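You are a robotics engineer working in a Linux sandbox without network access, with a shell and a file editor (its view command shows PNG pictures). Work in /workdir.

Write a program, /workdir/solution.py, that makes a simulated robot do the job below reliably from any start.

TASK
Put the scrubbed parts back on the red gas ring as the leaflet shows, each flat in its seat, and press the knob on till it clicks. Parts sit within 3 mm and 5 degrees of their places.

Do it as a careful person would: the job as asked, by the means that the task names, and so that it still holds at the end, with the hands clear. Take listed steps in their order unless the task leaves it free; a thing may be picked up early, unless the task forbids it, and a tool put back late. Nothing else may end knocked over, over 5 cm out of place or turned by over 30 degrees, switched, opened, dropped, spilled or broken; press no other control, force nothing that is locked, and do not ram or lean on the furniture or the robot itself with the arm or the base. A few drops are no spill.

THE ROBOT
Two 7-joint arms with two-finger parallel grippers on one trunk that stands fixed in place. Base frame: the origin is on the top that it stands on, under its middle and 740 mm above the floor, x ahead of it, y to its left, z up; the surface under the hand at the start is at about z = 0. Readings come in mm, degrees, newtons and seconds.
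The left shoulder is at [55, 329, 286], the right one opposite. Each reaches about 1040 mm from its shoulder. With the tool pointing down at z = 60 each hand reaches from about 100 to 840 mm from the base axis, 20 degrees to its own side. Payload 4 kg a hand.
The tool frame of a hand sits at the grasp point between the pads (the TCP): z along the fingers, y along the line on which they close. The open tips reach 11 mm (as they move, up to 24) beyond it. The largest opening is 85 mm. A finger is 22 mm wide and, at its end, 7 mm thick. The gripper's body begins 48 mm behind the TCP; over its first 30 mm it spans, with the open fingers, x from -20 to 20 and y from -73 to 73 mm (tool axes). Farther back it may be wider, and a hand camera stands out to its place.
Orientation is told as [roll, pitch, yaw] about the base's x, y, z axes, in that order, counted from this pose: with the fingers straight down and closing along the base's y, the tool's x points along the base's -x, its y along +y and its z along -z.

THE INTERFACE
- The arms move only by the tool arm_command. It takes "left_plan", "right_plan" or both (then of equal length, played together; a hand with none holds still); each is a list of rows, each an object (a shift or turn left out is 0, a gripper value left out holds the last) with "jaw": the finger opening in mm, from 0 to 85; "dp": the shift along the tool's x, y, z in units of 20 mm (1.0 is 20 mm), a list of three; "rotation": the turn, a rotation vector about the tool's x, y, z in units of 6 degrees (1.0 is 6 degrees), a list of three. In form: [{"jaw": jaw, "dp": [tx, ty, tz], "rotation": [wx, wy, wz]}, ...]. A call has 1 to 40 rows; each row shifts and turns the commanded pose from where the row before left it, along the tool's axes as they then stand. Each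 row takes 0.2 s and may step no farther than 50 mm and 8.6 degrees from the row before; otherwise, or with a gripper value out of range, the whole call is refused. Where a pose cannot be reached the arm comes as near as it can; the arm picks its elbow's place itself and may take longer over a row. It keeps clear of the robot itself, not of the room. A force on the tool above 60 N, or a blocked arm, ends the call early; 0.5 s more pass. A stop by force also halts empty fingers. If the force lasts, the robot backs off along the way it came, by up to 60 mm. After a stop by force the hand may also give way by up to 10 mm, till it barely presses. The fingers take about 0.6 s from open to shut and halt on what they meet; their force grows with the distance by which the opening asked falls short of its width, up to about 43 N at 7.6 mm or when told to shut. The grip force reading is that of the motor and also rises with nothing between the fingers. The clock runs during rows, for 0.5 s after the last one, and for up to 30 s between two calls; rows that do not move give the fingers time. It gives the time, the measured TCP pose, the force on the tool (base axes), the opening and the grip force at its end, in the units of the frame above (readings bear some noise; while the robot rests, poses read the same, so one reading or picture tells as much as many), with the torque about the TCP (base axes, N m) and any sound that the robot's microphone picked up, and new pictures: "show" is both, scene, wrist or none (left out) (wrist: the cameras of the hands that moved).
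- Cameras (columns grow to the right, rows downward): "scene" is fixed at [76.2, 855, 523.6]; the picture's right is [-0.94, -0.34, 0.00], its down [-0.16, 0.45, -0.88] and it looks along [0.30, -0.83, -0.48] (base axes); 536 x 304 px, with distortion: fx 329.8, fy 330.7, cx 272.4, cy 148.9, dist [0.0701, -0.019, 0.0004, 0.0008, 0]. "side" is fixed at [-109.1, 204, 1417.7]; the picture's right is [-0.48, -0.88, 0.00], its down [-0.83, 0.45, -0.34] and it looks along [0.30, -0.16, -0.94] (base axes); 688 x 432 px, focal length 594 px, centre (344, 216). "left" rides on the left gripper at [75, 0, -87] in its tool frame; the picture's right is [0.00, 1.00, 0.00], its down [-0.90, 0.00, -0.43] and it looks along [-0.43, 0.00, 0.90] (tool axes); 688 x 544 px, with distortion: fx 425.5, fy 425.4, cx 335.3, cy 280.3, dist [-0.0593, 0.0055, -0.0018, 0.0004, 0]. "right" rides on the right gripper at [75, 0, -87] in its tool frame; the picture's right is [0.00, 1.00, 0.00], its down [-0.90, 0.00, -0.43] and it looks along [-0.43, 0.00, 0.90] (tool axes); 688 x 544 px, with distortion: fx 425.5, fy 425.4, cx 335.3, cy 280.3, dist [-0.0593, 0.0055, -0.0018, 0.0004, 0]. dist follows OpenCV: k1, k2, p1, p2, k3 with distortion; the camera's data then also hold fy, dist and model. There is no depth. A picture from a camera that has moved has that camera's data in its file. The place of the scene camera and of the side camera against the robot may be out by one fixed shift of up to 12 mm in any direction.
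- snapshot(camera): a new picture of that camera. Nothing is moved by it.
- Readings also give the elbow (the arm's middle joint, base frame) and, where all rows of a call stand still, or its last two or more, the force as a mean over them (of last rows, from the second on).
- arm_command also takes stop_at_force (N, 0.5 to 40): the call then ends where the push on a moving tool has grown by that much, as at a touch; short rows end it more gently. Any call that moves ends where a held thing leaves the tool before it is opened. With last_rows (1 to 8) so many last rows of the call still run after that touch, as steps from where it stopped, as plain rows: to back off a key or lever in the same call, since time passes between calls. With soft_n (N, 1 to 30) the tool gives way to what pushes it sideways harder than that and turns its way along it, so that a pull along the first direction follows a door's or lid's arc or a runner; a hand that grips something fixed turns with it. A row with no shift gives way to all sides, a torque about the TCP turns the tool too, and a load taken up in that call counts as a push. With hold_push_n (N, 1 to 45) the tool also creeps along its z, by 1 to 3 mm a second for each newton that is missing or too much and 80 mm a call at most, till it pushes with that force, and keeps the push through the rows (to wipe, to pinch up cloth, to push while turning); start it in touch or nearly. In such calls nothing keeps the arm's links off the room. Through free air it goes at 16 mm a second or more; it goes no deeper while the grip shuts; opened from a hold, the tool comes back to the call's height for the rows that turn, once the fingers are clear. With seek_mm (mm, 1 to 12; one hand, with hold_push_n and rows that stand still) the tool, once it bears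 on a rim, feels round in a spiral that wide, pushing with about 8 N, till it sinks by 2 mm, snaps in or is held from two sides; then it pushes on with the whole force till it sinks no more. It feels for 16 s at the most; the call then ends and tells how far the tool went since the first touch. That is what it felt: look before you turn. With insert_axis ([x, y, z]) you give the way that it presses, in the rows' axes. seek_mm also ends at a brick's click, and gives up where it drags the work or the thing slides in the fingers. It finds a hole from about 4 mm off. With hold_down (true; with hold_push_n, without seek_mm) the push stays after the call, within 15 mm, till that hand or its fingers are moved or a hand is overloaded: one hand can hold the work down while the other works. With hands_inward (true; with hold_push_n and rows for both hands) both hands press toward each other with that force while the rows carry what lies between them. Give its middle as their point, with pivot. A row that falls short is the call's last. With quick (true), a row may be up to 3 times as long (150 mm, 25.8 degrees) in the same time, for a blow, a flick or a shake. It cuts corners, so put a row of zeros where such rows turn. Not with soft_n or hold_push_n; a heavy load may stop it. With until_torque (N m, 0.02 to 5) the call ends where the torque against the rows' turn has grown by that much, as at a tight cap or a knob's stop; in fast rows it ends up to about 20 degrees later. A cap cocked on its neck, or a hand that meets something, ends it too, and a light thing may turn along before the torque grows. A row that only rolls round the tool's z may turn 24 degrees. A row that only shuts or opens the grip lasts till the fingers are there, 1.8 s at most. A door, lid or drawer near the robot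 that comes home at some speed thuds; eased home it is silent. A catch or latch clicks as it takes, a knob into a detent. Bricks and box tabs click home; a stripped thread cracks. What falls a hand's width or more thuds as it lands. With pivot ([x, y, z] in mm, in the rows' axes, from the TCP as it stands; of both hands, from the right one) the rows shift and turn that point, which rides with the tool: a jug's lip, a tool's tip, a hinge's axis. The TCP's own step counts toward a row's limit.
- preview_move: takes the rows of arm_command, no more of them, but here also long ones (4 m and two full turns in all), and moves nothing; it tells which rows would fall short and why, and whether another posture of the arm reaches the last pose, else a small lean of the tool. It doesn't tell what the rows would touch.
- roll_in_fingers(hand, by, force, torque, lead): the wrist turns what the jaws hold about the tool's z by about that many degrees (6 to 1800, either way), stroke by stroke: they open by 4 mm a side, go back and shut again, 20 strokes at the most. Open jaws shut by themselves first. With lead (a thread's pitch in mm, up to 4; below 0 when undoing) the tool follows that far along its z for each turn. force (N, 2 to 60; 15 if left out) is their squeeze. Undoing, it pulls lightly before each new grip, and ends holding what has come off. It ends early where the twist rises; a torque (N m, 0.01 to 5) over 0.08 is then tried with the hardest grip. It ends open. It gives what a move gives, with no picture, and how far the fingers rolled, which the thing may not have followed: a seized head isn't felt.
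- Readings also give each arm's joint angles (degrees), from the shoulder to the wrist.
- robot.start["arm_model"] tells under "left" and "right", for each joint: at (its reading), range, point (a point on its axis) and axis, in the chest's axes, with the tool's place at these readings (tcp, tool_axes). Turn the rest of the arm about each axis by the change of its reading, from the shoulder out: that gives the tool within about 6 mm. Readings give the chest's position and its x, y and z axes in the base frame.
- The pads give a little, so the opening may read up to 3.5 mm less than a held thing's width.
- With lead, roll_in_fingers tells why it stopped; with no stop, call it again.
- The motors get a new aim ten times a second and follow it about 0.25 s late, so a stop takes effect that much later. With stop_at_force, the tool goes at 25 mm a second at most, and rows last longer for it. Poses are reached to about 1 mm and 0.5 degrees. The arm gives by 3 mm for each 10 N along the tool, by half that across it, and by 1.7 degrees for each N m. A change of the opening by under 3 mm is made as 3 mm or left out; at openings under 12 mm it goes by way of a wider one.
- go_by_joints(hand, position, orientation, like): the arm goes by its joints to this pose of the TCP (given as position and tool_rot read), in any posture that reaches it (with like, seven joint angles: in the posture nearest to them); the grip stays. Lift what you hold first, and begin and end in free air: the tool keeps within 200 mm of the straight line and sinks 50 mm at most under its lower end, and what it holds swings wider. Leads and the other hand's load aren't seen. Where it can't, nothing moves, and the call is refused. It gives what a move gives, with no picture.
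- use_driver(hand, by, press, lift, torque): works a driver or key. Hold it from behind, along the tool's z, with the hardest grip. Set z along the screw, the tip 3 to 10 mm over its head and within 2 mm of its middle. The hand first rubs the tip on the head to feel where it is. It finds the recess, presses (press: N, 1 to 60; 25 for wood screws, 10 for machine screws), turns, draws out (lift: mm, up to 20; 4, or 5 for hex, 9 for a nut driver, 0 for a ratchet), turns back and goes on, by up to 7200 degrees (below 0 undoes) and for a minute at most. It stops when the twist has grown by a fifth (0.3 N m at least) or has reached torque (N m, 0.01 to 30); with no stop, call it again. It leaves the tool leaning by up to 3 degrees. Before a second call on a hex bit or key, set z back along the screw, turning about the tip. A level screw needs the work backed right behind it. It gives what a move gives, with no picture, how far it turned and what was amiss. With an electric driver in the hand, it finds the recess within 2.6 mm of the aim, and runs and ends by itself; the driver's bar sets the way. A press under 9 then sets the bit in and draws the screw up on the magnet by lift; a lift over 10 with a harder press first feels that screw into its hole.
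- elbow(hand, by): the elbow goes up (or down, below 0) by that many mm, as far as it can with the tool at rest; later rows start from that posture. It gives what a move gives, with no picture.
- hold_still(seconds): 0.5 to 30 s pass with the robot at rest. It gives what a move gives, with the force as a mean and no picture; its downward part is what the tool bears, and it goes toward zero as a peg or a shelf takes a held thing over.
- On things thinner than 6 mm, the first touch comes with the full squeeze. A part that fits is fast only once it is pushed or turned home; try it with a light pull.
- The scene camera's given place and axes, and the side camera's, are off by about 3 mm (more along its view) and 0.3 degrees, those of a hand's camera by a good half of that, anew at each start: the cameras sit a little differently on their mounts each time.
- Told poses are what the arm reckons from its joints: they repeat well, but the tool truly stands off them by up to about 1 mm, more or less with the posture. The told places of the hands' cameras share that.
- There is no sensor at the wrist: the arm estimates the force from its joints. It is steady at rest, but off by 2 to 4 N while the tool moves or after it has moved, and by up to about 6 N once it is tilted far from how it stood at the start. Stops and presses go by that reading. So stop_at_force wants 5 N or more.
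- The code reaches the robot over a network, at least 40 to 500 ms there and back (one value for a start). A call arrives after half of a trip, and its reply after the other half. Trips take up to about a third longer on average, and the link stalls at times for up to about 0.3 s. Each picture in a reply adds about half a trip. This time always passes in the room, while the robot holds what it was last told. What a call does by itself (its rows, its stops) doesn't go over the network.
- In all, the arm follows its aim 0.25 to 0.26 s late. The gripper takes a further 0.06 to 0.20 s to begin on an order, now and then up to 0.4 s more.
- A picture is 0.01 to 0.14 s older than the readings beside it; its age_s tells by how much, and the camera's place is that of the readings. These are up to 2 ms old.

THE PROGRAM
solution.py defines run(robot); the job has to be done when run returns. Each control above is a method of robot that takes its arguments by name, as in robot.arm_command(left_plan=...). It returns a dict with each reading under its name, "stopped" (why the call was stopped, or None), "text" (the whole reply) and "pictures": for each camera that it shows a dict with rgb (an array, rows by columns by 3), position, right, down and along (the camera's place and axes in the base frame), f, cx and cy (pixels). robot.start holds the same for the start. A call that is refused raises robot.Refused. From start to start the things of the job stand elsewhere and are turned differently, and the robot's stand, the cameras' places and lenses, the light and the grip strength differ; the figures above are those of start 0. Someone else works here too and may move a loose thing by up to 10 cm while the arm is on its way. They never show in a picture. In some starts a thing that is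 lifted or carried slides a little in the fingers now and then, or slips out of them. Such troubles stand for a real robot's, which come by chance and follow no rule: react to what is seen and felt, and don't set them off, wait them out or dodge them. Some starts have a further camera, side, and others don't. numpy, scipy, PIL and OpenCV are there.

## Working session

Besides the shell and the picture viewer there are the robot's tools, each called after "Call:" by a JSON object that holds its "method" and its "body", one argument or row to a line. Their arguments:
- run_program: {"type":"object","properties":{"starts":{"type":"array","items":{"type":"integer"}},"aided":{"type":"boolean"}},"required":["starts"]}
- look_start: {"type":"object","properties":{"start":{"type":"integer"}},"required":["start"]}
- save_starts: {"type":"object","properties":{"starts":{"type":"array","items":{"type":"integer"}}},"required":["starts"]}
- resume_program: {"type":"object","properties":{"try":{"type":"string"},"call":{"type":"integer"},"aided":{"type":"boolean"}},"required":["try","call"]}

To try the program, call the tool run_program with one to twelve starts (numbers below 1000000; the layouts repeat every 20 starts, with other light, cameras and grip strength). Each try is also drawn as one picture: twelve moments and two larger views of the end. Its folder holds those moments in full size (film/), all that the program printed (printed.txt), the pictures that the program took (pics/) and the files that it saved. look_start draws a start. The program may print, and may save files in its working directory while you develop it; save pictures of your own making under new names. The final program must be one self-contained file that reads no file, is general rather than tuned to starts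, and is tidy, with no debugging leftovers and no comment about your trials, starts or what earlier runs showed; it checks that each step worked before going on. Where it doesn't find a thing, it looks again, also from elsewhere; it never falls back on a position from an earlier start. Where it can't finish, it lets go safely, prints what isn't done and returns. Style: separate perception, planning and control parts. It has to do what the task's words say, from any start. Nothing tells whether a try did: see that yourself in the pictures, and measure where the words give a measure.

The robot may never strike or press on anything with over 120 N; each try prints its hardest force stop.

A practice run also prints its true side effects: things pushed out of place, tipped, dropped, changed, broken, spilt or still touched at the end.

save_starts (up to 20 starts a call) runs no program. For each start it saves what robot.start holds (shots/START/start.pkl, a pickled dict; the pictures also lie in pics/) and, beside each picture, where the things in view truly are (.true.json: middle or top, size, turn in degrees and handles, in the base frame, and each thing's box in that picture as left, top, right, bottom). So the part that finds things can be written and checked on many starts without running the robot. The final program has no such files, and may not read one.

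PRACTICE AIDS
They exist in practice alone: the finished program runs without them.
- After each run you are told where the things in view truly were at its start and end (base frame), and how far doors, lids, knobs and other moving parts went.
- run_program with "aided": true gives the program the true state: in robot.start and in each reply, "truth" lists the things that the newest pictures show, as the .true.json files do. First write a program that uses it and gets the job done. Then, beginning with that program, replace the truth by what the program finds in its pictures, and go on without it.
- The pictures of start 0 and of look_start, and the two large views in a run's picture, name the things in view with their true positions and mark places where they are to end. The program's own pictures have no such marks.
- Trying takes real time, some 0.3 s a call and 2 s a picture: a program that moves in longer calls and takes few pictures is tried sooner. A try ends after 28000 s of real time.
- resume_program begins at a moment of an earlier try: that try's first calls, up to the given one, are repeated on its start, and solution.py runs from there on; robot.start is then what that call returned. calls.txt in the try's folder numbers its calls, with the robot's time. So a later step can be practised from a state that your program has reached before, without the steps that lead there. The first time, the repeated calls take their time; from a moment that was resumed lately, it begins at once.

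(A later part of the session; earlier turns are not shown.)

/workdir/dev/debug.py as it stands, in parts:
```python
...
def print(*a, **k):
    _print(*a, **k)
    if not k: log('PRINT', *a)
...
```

```bash
cd /workdir && sed -n 1225,1567p solution.py
```

```text
class Job:
    def __init__(self, robot):
        self.hands = [Hand(robot, "right"), Hand(robot, "left")]
        self.scene = Scene()
        self.busy = self.hands[0]  # the hand that has the middle of the table
        self.holding = None        # the plan of the part that is in a hand
        self.handled = None        # the part that was handled last
        self.failures = []         # grips that didn't work out
        self.prepared = False
        self.checked = True        # nothing has happened that calls for a look at the seats

    def do(self):
        setbacks = Counter()
        for _ in range(MOST_STEPS):
            try:
                if not self.step():
                    return
            except Setback as setback:
                print(f"Setback: {setback}")
                setbacks[self.handled, str(setback)] += 1
                if max(setbacks.values()) > MOST_REPEATS:
                    break
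        raise Stuck("there were too many setbacks")

    def step(self):
        """Do what is needed next; False once all is done."""
        scene = self.scene
        to_do = [kind for kind in LEAFLET_ORDER if kind not in scene.seated]
        in_the_way = [kind for kind in LEAFLET_ORDER[LEAFLET_ORDER.index(to_do[0]) + 1:]
                      if kind is not KNOB and scene.is_on_ring(kind)] if to_do else []
        if not self.prepared:
            self.prepare()
        elif self.holding:
            self.set_down()
        elif self.handled in scene.missing():
            self.search(self.handled)
        elif not self.checked:
            self.inspect()
        elif not to_do:
            return False
        elif in_the_way:
            self.put_aside(in_the_way[-1])
        elif to_do[0] in scene.missing():
            self.search(to_do[0])
        else:
            self.install(to_do[0])
        return True

    def finish(self):
        """Let go, clear the hands and tell what isn't done."""
        undone = [kind.name for kind in LEAFLET_ORDER if kind not in self.scene.seated]
        print("Not done: " + ", ".join(undone) if undone else "All parts are seated and the knob has clicked on.")
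        for _ in range(4):
            try:
                if self.holding:
                    self.set_down()
            except Setback as setback:
                print(f"Setback: {setback}")
        self.busy.park()

    def call_on(self, hand):
        """Give the middle of the table to this hand, with its arm fit to work there."""
        if self.busy is not hand:
            self.busy.park()
        self.busy = hand
        if hand.is_wound:
            hand.unwind()

    # Looking

    def view_from(self, hand, tool):
        self.call_on(hand)
        hand.move(*hand.way_to(tool), jaw=85)
        return hand.look()

    def views_of(self, hand, centre, viewpoints):
        return [self.view_from(hand, viewpoint(centre + (ahead, 0, 0), height - centre[2], pitch, hand.side * yaw))
                for ahead, height, pitch, yaw in viewpoints]

    def views_round(self, hand, centre):
        return [self.view_from(hand, tool) for tool in viewpoints_round(hand, centre, 330 - centre[2], self.scene.ring)]

    def prepare(self):
        for hand in self.hands[::-1]:
            hand.unwind()
        self.find_ring()
        for hand in self.hands:
            self.calibrate(hand)
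            self.survey(hand)
        self.prepared = True

    def find_ring(self):
        for x, y, turned in ((350, 50, 24), (400, -80, 48), (400, 180, 48)):
            views = self.views_of(self.hands[0], np.array([x, y, PLATE]), [(0, 370, 10, 0)])
            if self.scene.find_ring(views[0], (x, y), range(-turned, turned + 1, 4)):
                return
        raise Stuck("the gas ring wasn't found")

    def calibrate(self, hand):
        views = self.views_of(hand, apply(self.scene.ring, (-14, 0, PLATE)), ROUND_RING)
        mount, ring, count = calibrate(views, self.scene.ring)
        if count < 3:
            hand.park()
            raise Setback("the gas ring isn't where it was")
        hand.mount, self.scene.ring = mount, upright(*ring[:2, 3], 0, yaw_of(ring))

    def survey(self, hand):
        """Find the tray on this hand's side and the parts in it."""
        centre = self.scene.ring[:3, 3] + (-15, hand.side * 320, 0)
        views = self.views_of(hand, centre, OVER_TRAY)
        self.scene.find_tray(views, centre)
        self.scene.find_upright(self.scene.missing(), views, centre, 210)

    def search(self, kind):
        """Look for a part where it was last seen, then all over the table; a doubtful find gets a second look."""
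        scene = self.scene
        last = scene.last_seen.get(kind, scene.ring[:3, 3])[:2]
        for site in [last, *sorted(SITES, key=lambda site: np.linalg.norm(site - last))]:
            fit = self.look_for(kind, *site, reaches=(60, 130) if site is last else (130,))
            if fit and kind not in scene.loose:
                self.look_for(kind, *apply(fit.place, UP * kind.height / 2)[:2], reaches=(30,))
            if kind in scene.loose:
                return
        raise Stuck(f"the {kind.name} wasn't found")

    def look_for(self, kind, x, y, reaches):
        """Look for a part in widening rounds about one place, and note what else has been moved there."""
        scene = self.scene
        centre = np.array([x, y, scene.floor_at((x, y, 0))])
        views = self.views_round(self.hands[int(y > scene.ring[1, 3])], centre)
        close = [other for other, place in scene.loose.items() if np.linalg.norm(place[:2, 3] - (x, y)) < 140]
        scene.find_upright([other for other in close if not scene.see_part(other, views)], views, centre, 180)
        fits = [scene.find_fallen(kind, views, centre, reach) for reach in reaches if kind not in scene.loose]
        return max(filter(None, fits), key=lambda fit: fit.merit, default=None)

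    def inspect(self):
        views = self.views_round(self.busy, apply(self.scene.ring, (-25, 0, PLATE + 30)))
        if self.scene.see_ring(views).score < LIKELY:
            self.find_ring()
        else:
            self.scene.check_seats(views)
            self.checked = True

    def confirm(self, kind, view):
        """See that the part is still where it was, else look for it close by."""
        last = self.scene.loose[kind]
        if not self.scene.see_part(kind, [view]):
            self.scene.forget(kind, last)
            if tilt_of(last) < 2:
                self.scene.find_upright([kind], [view], last[:3, 3], 120)
        if kind not in self.scene.loose or np.linalg.norm(step_between(last, self.scene.loose[kind])[:3]) > 4:
            raise Setback(f"the {kind.name} isn't where it was")

    def measure_hold(self, plan, view):
        """Note how the part now lies in the fingers; False if it isn't seen there."""
        fit = self.scene.see_held(plan.kind, plan.grip, view, plan.part)
        plan.in_doubt = fit.score < LIKELY
        if not plan.in_doubt:
            plan.hold = inverse(plan.hand.tool) @ fit.place
        return not plan.in_doubt

    def sight(self, plan, *way, **options):
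        """Go on, then measure the held part and the gas ring in one picture. Gives the gas ring's pose."""
        view = plan.hand.look(*way, **options)
        if not (self.has_hold(plan) and self.measure_hold(plan, view)):
            raise Setback(f"the {plan.kind.name} isn't in the fingers as it should be")
        if best_goal(plan, self.scene, [(0, plan.goal)], AWKWARD)[0] is None:
            raise Setback(f"the {plan.kind.name} can't be seated as it is held")
        ring = self.scene.see_ring([view], [(plan.kind.shape, plan.part)])
        if ring.score < LIKELY:
            raise Setback("the gas ring isn't where it was")
        return ring.place

    # Handling

    def install(self, kind):
        scene = self.scene
        plan = plan_pick(kind, scene, self.hands, self.failures, to_seat=True)
        if plan is None:
            return self.put_aside(kind)
        self.pick(plan)
        self.lift(plan)
        plan.hand.heard = ""
        self.lower(plan, self.sight(plan, *self.way_over(plan), stride=plan.grip.pace))
        self.release(plan)
        if kind is KNOB and kind in scene.loose:
            self.press_knob(plan.hand)
        if kind not in scene.seated:
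            raise Setback(f"the {kind.name} doesn't sit right")
        self.checked = kind is not KNOB

    def put_aside(self, kind):
        """Take a part in any way and stand it upright in a free place."""
        plan = plan_pick(kind, self.scene, self.hands, self.failures, to_seat=False)
        if plan is None:
            raise Stuck(f"the {kind.name} can't be gripped")
        self.pick(plan)
        if plan.by_underside:
            self.hand_over(plan)
        self.set_down()

    def has_hold(self, plan):
        return -3 < plan.hand.opening - plan.grip.width < 2.5

    def close_on(self, plan, tool):
        """Feel the last way in to a grip and shut the fingers; back out if that fails."""
        hand = plan.hand
        out = backed(tool, (tool[:3, 3] - hand.tool[:3, 3]) @ tool[:3, 2] - 4)
        hand.feel(out, tool)
        if hand.is_at(tool, 3):
            hand.set_jaw(0)
            if self.has_hold(plan):
                return
            hand.set_jaw(plan.opening)
        hand.move(backed(out, 20), stride=10)
        self.failures.append((hand, tool))
        raise Setback(f"the fingers got no hold of the {plan.kind.name}")

    def pick(self, plan):
        kind, hand, scene = plan.kind, plan.hand, self.scene
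        self.call_on(hand)
        self.handled, scene.loose[kind] = kind, scene.place_of(kind)
        scene.seated.pop(kind, None)
        scene.clicked &= kind is not KNOB
        tool = scene.loose[kind] @ plan.take
        top = scene.obstacles(None, tool[:3, 3], 130)[:, 2].max(initial=80)
        self.confirm(kind, hand.look(*hand.way_to(backed(tool, (tool[2, 3] - top - 50) / tool[2, 2])), jaw=plan.opening))
        self.confirm(kind, hand.look(backed(scene.loose[kind] @ plan.take, (plan.depth + 12) / abs(plan.take[2, 2])), stride=25))
        place = scene.loose[kind]
        scene.forget(kind, place)
        self.checked = False
        self.close_on(plan, place @ plan.take)
        self.holding = plan

    def lift(self, plan):
        """Raise a part straight up, clear of all round it, and see how it hangs."""
        hand = plan.hand
        self.measure_hold(plan, hand.look(raised(hand.tool, safe_height(plan, self.scene, hand.tool)), stride=plan.grip.pace))

    def way_over(self, plan):
        """The way that carries a part to above its goal."""
        hover = plan.tool_over(self.scene.ring, UP * (plan.kind.entry + 30))
        return plan.hand.way_to(hover, safe_height(plan, self.scene, hover))[:-1]

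    def lower(self, plan, ring):
        """Ease a part into its seat; lift it and try again, a little aside, while it lands on a rim."""
        kind, hand = plan.kind, plan.hand
        aim = self.scene.play_of(kind.host) / 2
        for x, y in NUDGES:
            approach = [plan.tool_over(ring, aim + UP * (kind.entry + gap)) for gap in (12, 3)]
            ring = self.sight(plan, *approach, stride=5, stop_at_force=BUMP)
            hand.feel(*(plan.tool_over(ring, aim + (x, y, height)) for height in (kind.entry + 1.5, -1.5)), stride=2)
            if kind is KNOB and plan.part[2, 3] > PLATE + 6:
                hand.move(rest=5, hold_push_n=10, seek_mm=2.5)
            ring = self.sight(plan)
            if (misfit(kind, inverse(ring) @ plan.part) < (1.7, 6 if kind is KNOB else 2.3, 2.5)).all():
                return
            hand.go(shifted(hand.tool, UP * (kind.entry + 4)), stride=4)
        raise Setback(f"the {kind.name} won't go into its seat")

    def press_knob(self, hand):
        """Press the knob home with the shut fingertips, since a grip on it would slide."""
        scene, place = self.scene, self.scene.loose[KNOB]
        if (misfit(KNOB, inverse(scene.ring) @ place) > 6).any():
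            raise Setback("the knob isn't on its spindle")
        touch = backed(pose(apply(place, UP * KNOB.height), tool_axes(0, 0, tool_yaw(hand.tool))), fingertip(0))
        hand.set_jaw(0)
        hand.go(backed(touch, 8), stride=10)
        for force in (30, 38):
            if not scene.clicked:
                hand.move(backed(touch, -20), stride=2, stop_at_force=force)
                scene.clicked = "snap" in hand.heard or "click" in hand.heard
        hand.go(backed(touch, 10), stride=5)
        scene.check_part(KNOB, place, [hand.look(backed(touch, 40), jaw=85)])

    def release(self, plan):
        """Let go, rise and see how the part was left."""
        hand, place = plan.hand, plan.part
        self.scene.forget(plan.kind, place)
        hand.set_jaw(plan.grip.width + 4)
        self.holding = None
        clear = shifted(hand.tool, UP * (plan.depth + 8))
        hand.go(clear, stride=5)
        self.scene.check_part(plan.kind, place, [hand.look(shifted(clear, UP * 30), jaw=85)])

    def set_down(self):
        """Stand the held part in a free place, if it is still in the fingers."""
        plan, hand = self.holding, self.holding.hand
        hand.move(rest=2)
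        if hand.opening < 2:
            self.scene.forget(plan.kind, plan.part)
            self.holding = None
            return
        self.lift(plan)
        self.call_on(hand)
        goal, _ = best_goal(plan, self.scene, free_places(plan, self.scene))
        if goal is not None:
            plan.goal = goal
            if self.measure_hold(plan, hand.look(*self.way_over(plan), stride=plan.grip.pace)):
                hand.go(shifted(landing_for(plan, self.scene), 35 * UP), stride=0.6 * plan.grip.pace)
        hand.feel(at_height(hand.tool, 0))
        if plan.kind is SUPPORT:
            self.lay_flat(plan)
        self.release(plan)

    def lay_flat(self, plan):
        """Tip a part that has swung in the fingers onto all its feet, so that it won't fall when it is let go."""
        for _ in range(5):
            if not (self.measure_hold(plan, plan.hand.look()) and 4 < tilt_of(plan.part) < 75):
                return
            plan.hand.move(*way_to_level(plan), stride=4, stop_at_force=BUMP)

    def hand_over(self, first):
        """Give a part that is held by its underside to the other hand, which takes it by its top."""
        giver, taker = first.hand, self.hands[first.hand is self.hands[0]]
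        if not self.measure_hold(first, giver.look(*giver.way_to(giver.post(250, 45), 240), stride=first.grip.pace)):
            raise Setback(f"the {first.kind.name} isn't in the fingers as it should be")
        if taker.is_wound:
            taker.unwind()
        offer, take, second = plan_handover(first, taker)
        try:
            giver.go(offer, stride=20)
            taker.go(taker.post(300), backed(take, 110), backed(take, second.depth + 15), stride=20, jaw=second.opening)
            self.close_on(second, take)
        except Setback:
            taker.move(backed(taker.tool, 60), taker.post(500))
            giver.move(giver.post(250, 45), stride=20)
            raise
        giver.set_jaw(first.opening)
        self.holding, self.busy = second, taker
        giver.move(backed(offer, first.depth + 15), stride=5)
        giver.move(backed(offer, 110), giver.post(500))
        taker.go(taker.post(200), stride=20)


def run(robot):
    job = Job(robot)
    try:
        job.do()
    except (Stuck, robot.Refused) as reason:
        print(f"Stopped: {reason}")
    finally:
        job.finish()
```

```bash
cd /workdir && ls runs/029_start158 runs/029_start158/pics | head -90; for s in 156 158; do echo == $s; cut -c1-130 runs/029_start$s/calls.txt | head -30; done
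```

```text
runs/029_start158:
calls.txt
film
film.png
pics
printed.txt
solution.py

runs/029_start158/pics:
000_left.json
000_left.png
000_right.json
000_right.png
000_scene.json
000_scene.png
000_side.json
000_side.png
009_right.json
009_right.png
011_right.json
011_right.png
014_right.json
014_right.png
016_right.json
016_right.png
019_right.json
019_right.png
021_right.json
021_right.png
024_right.json
024_right.png
026_right.json
026_right.png
030_left.json
030_left.png
033_left.json
033_left.png
035_left.json
035_left.png
038_left.json
038_left.png
040_left.json
040_left.png
043_left.json
043_left.png
045_left.json
045_left.png
049_left.json
049_left.png
050_left.json
050_left.png
054_left.json
054_left.png
056_left.json
056_left.png
057_left.json
057_left.png
060_left.json
060_left.png
064_left.json
064_left.png
065_left.json
065_left.png
067_left.json
067_left.png
070_left.json
070_left.png
072_left.json
072_left.png
073_left.json
073_left.png
076_left.json
076_left.png
079_left.json
079_left.png
082_right.json
082_right.png
083_right.json
083_right.png
087_right.json
087_right.png
088_right.json
088_right.png
089_right.json
089_right.png
092_right.json
092_right.png
095_right.json
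095_right.png
096_right.json
== 156
1 2.7 s arm_command
2 17.3 s go_by_joints
3 25.1 s arm_command
4 30.2 s go_by_joints
5 33.9 s arm_command
6 35.0 s arm_command
7 37.4 s arm_command
8 38.5 s arm_command
9 40.8 s arm_command
10 41.9 s arm_command
11 45.1 s arm_command
12 46.2 s arm_command
13 48.9 s arm_command
14 50.0 s arm_command
15 53.0 s arm_command
16 54.0 s arm_command
17 57.5 s arm_command
18 58.6 s arm_command
19 60.9 s arm_command
20 62.0 s arm_command
21 70.1 s arm_command
22 73.4 s arm_command
23 74.5 s arm_command
24 76.8 s arm_command
25 77.9 s arm_command
26 81.0 s arm_command
27 82.1 s arm_command
28 84.9 s arm_command
29 86.0 s arm_command
30 88.9 s arm_command
== 158
1 3.1 s arm_command
2 18.5 s go_by_joints
3 26.3 s arm_command
4 31.2 s go_by_joints
5 34.5 s arm_command
6 35.5 s arm_command
7 38.0 s arm_command
8 39.0 s arm_command
9 41.1 s arm_command
10 42.0 s arm_command
11 45.0 s arm_command
12 45.9 s arm_command
13 48.4 s arm_command
14 49.4 s arm_command
15 52.1 s arm_command
16 53.1 s arm_command
17 56.2 s arm_command
18 57.2 s arm_command
19 59.4 s arm_command
20 60.3 s arm_command
21 68.9 s arm_command
22 71.9 s arm_command
23 72.9 s arm_command
24 75.0 s arm_command
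25 76.0 s arm_command
26 78.9 s arm_command
27 79.9 s arm_command
28 82.5 s arm_command
29 83.4 s arm_command
30 86.1 s arm_command
```

View /workdir/runs/029_start158/film.png

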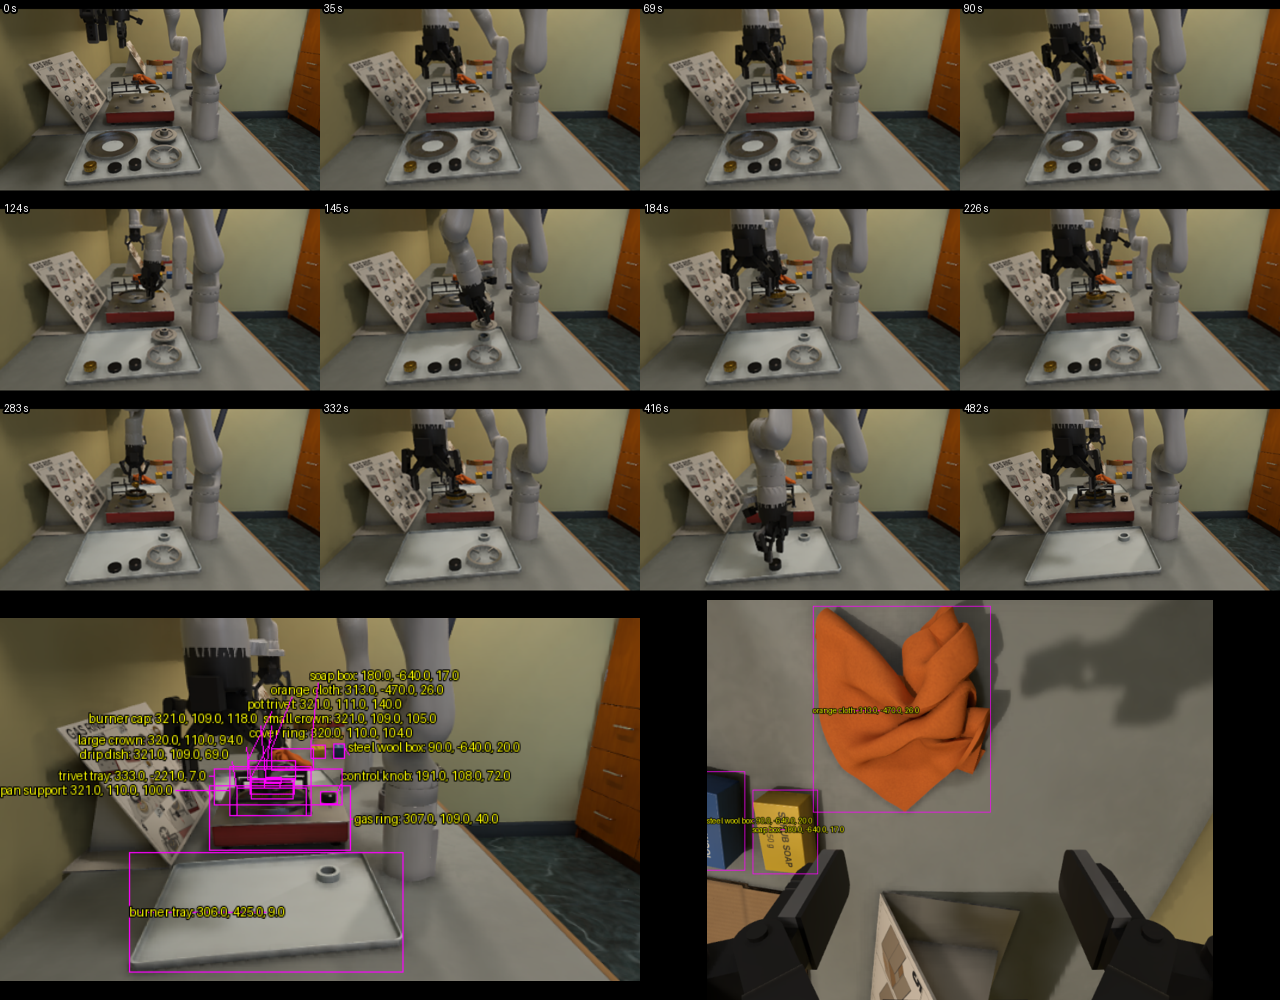

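```bash
cd /workdir && python3 - <<'E'
import glob,os
from PIL import Image, ImageDraw
for s in (158,152,157):
    d=f'runs/029_start{s}'
    t={int(l.split()[0]):float(l.split()[1]) for l in open(d+'/calls.txt') if l.split() and l.split()[0].isdigit()}
    fs=[f for f in sorted(glob.glob(d+'/pics/*.png')) if 80<=int(os.path.basename(f)[:3])<=135]
    W,H=215,170
    cols=7
    rows=(len(fs)+cols-1)//cols
    im=Image.new('RGB',(cols*W,rows*H))
    dr=ImageDraw.Draw(im)
    for i,f in enumerate(fs):
        im.paste(Image.open(f).convert('RGB').resize((W,H)),((i%cols)*W,(i//cols)*H))
        n=int(os.path.basename(f)[:3])
        dr.text(((i%cols)*W+3,(i//cols)*H+3),f"{os.path.basename(f)[:-4]} {t.get(n,0):.0f}s",fill=(255,255,0))
    im.save(f'/tmp/extra_{s}.png')
    print(s,len(fs))
E
```

```text
158 24
152 24
157 24
```

View /tmp/extra_158.png

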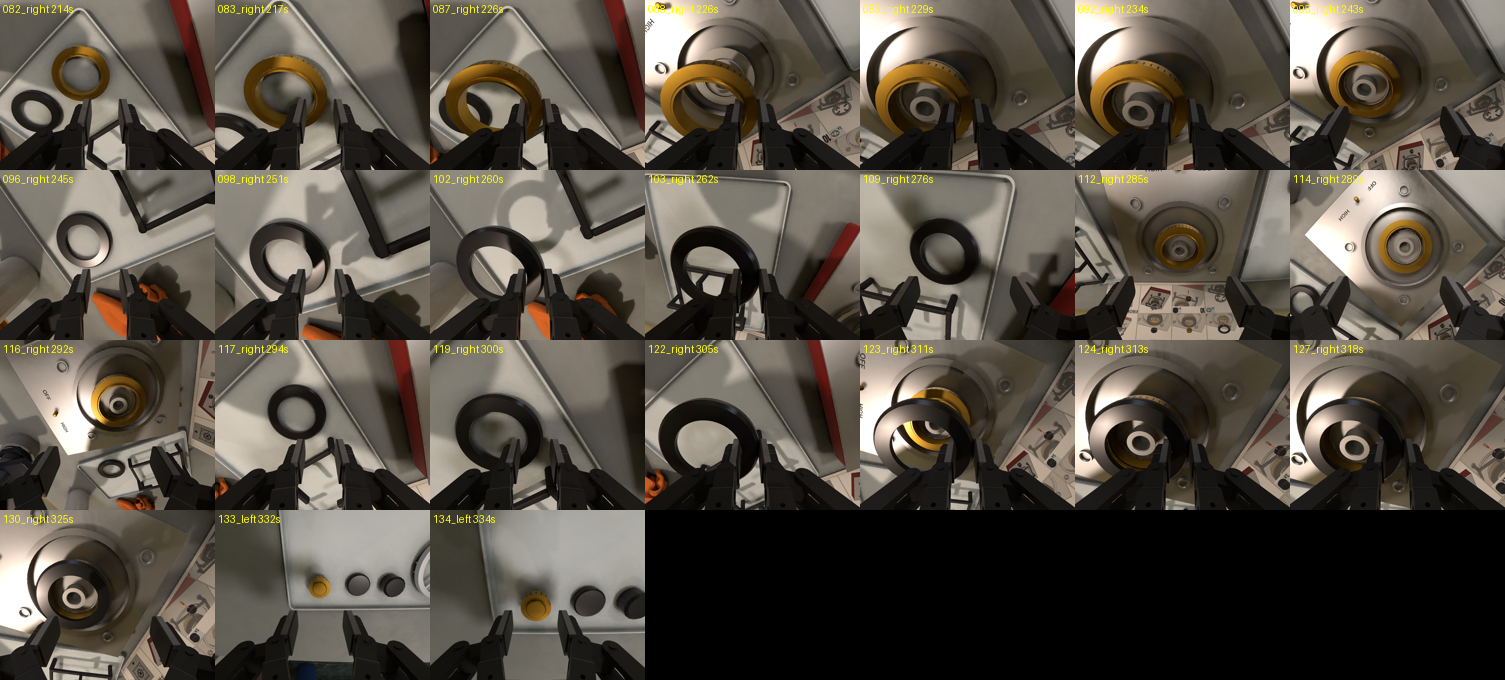

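View /tmp/extra_152.png

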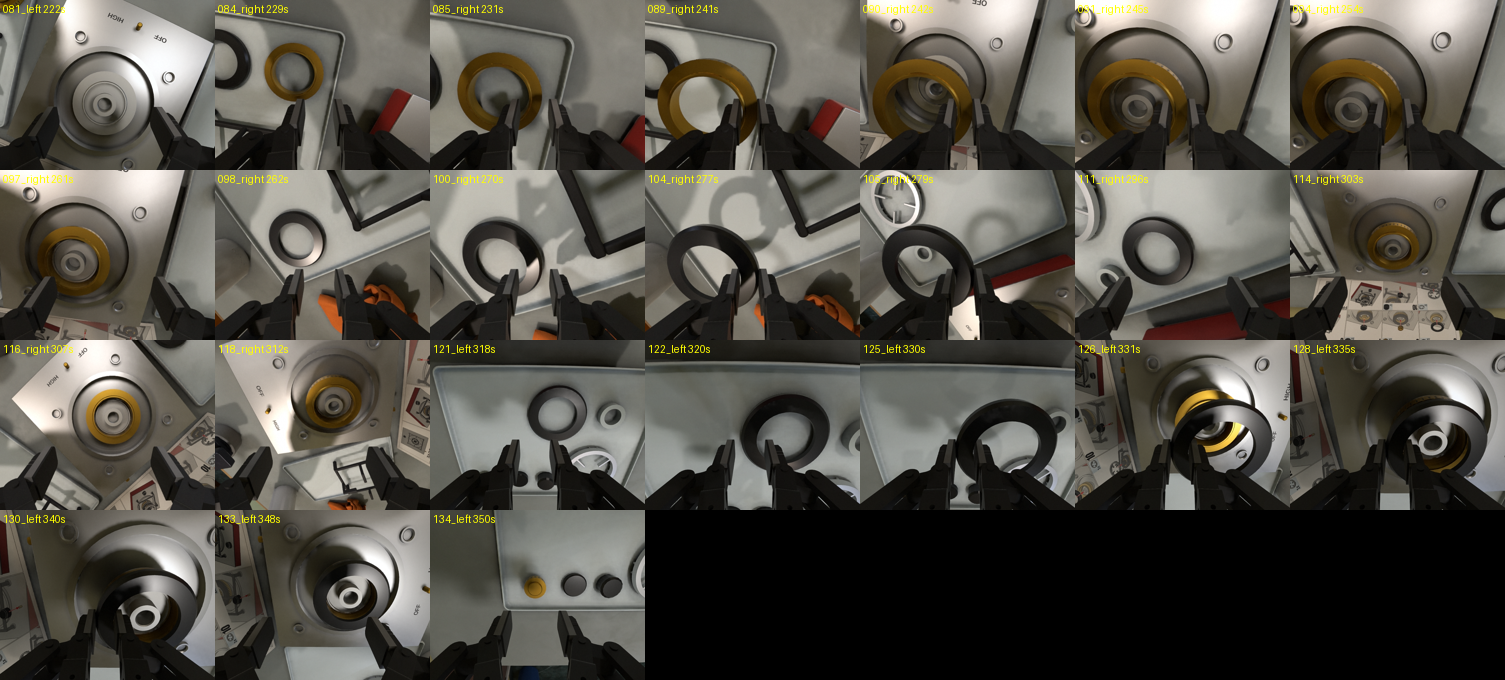

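View /tmp/extra_157.png

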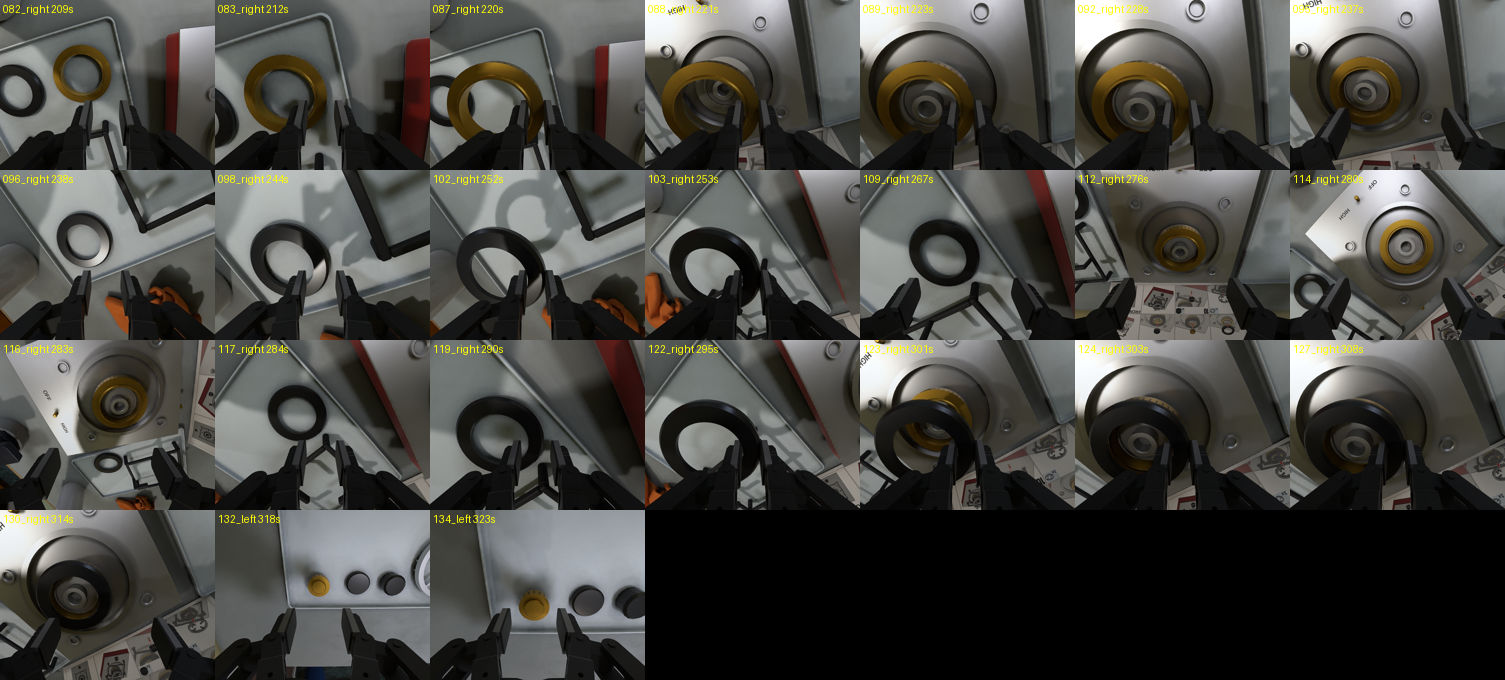

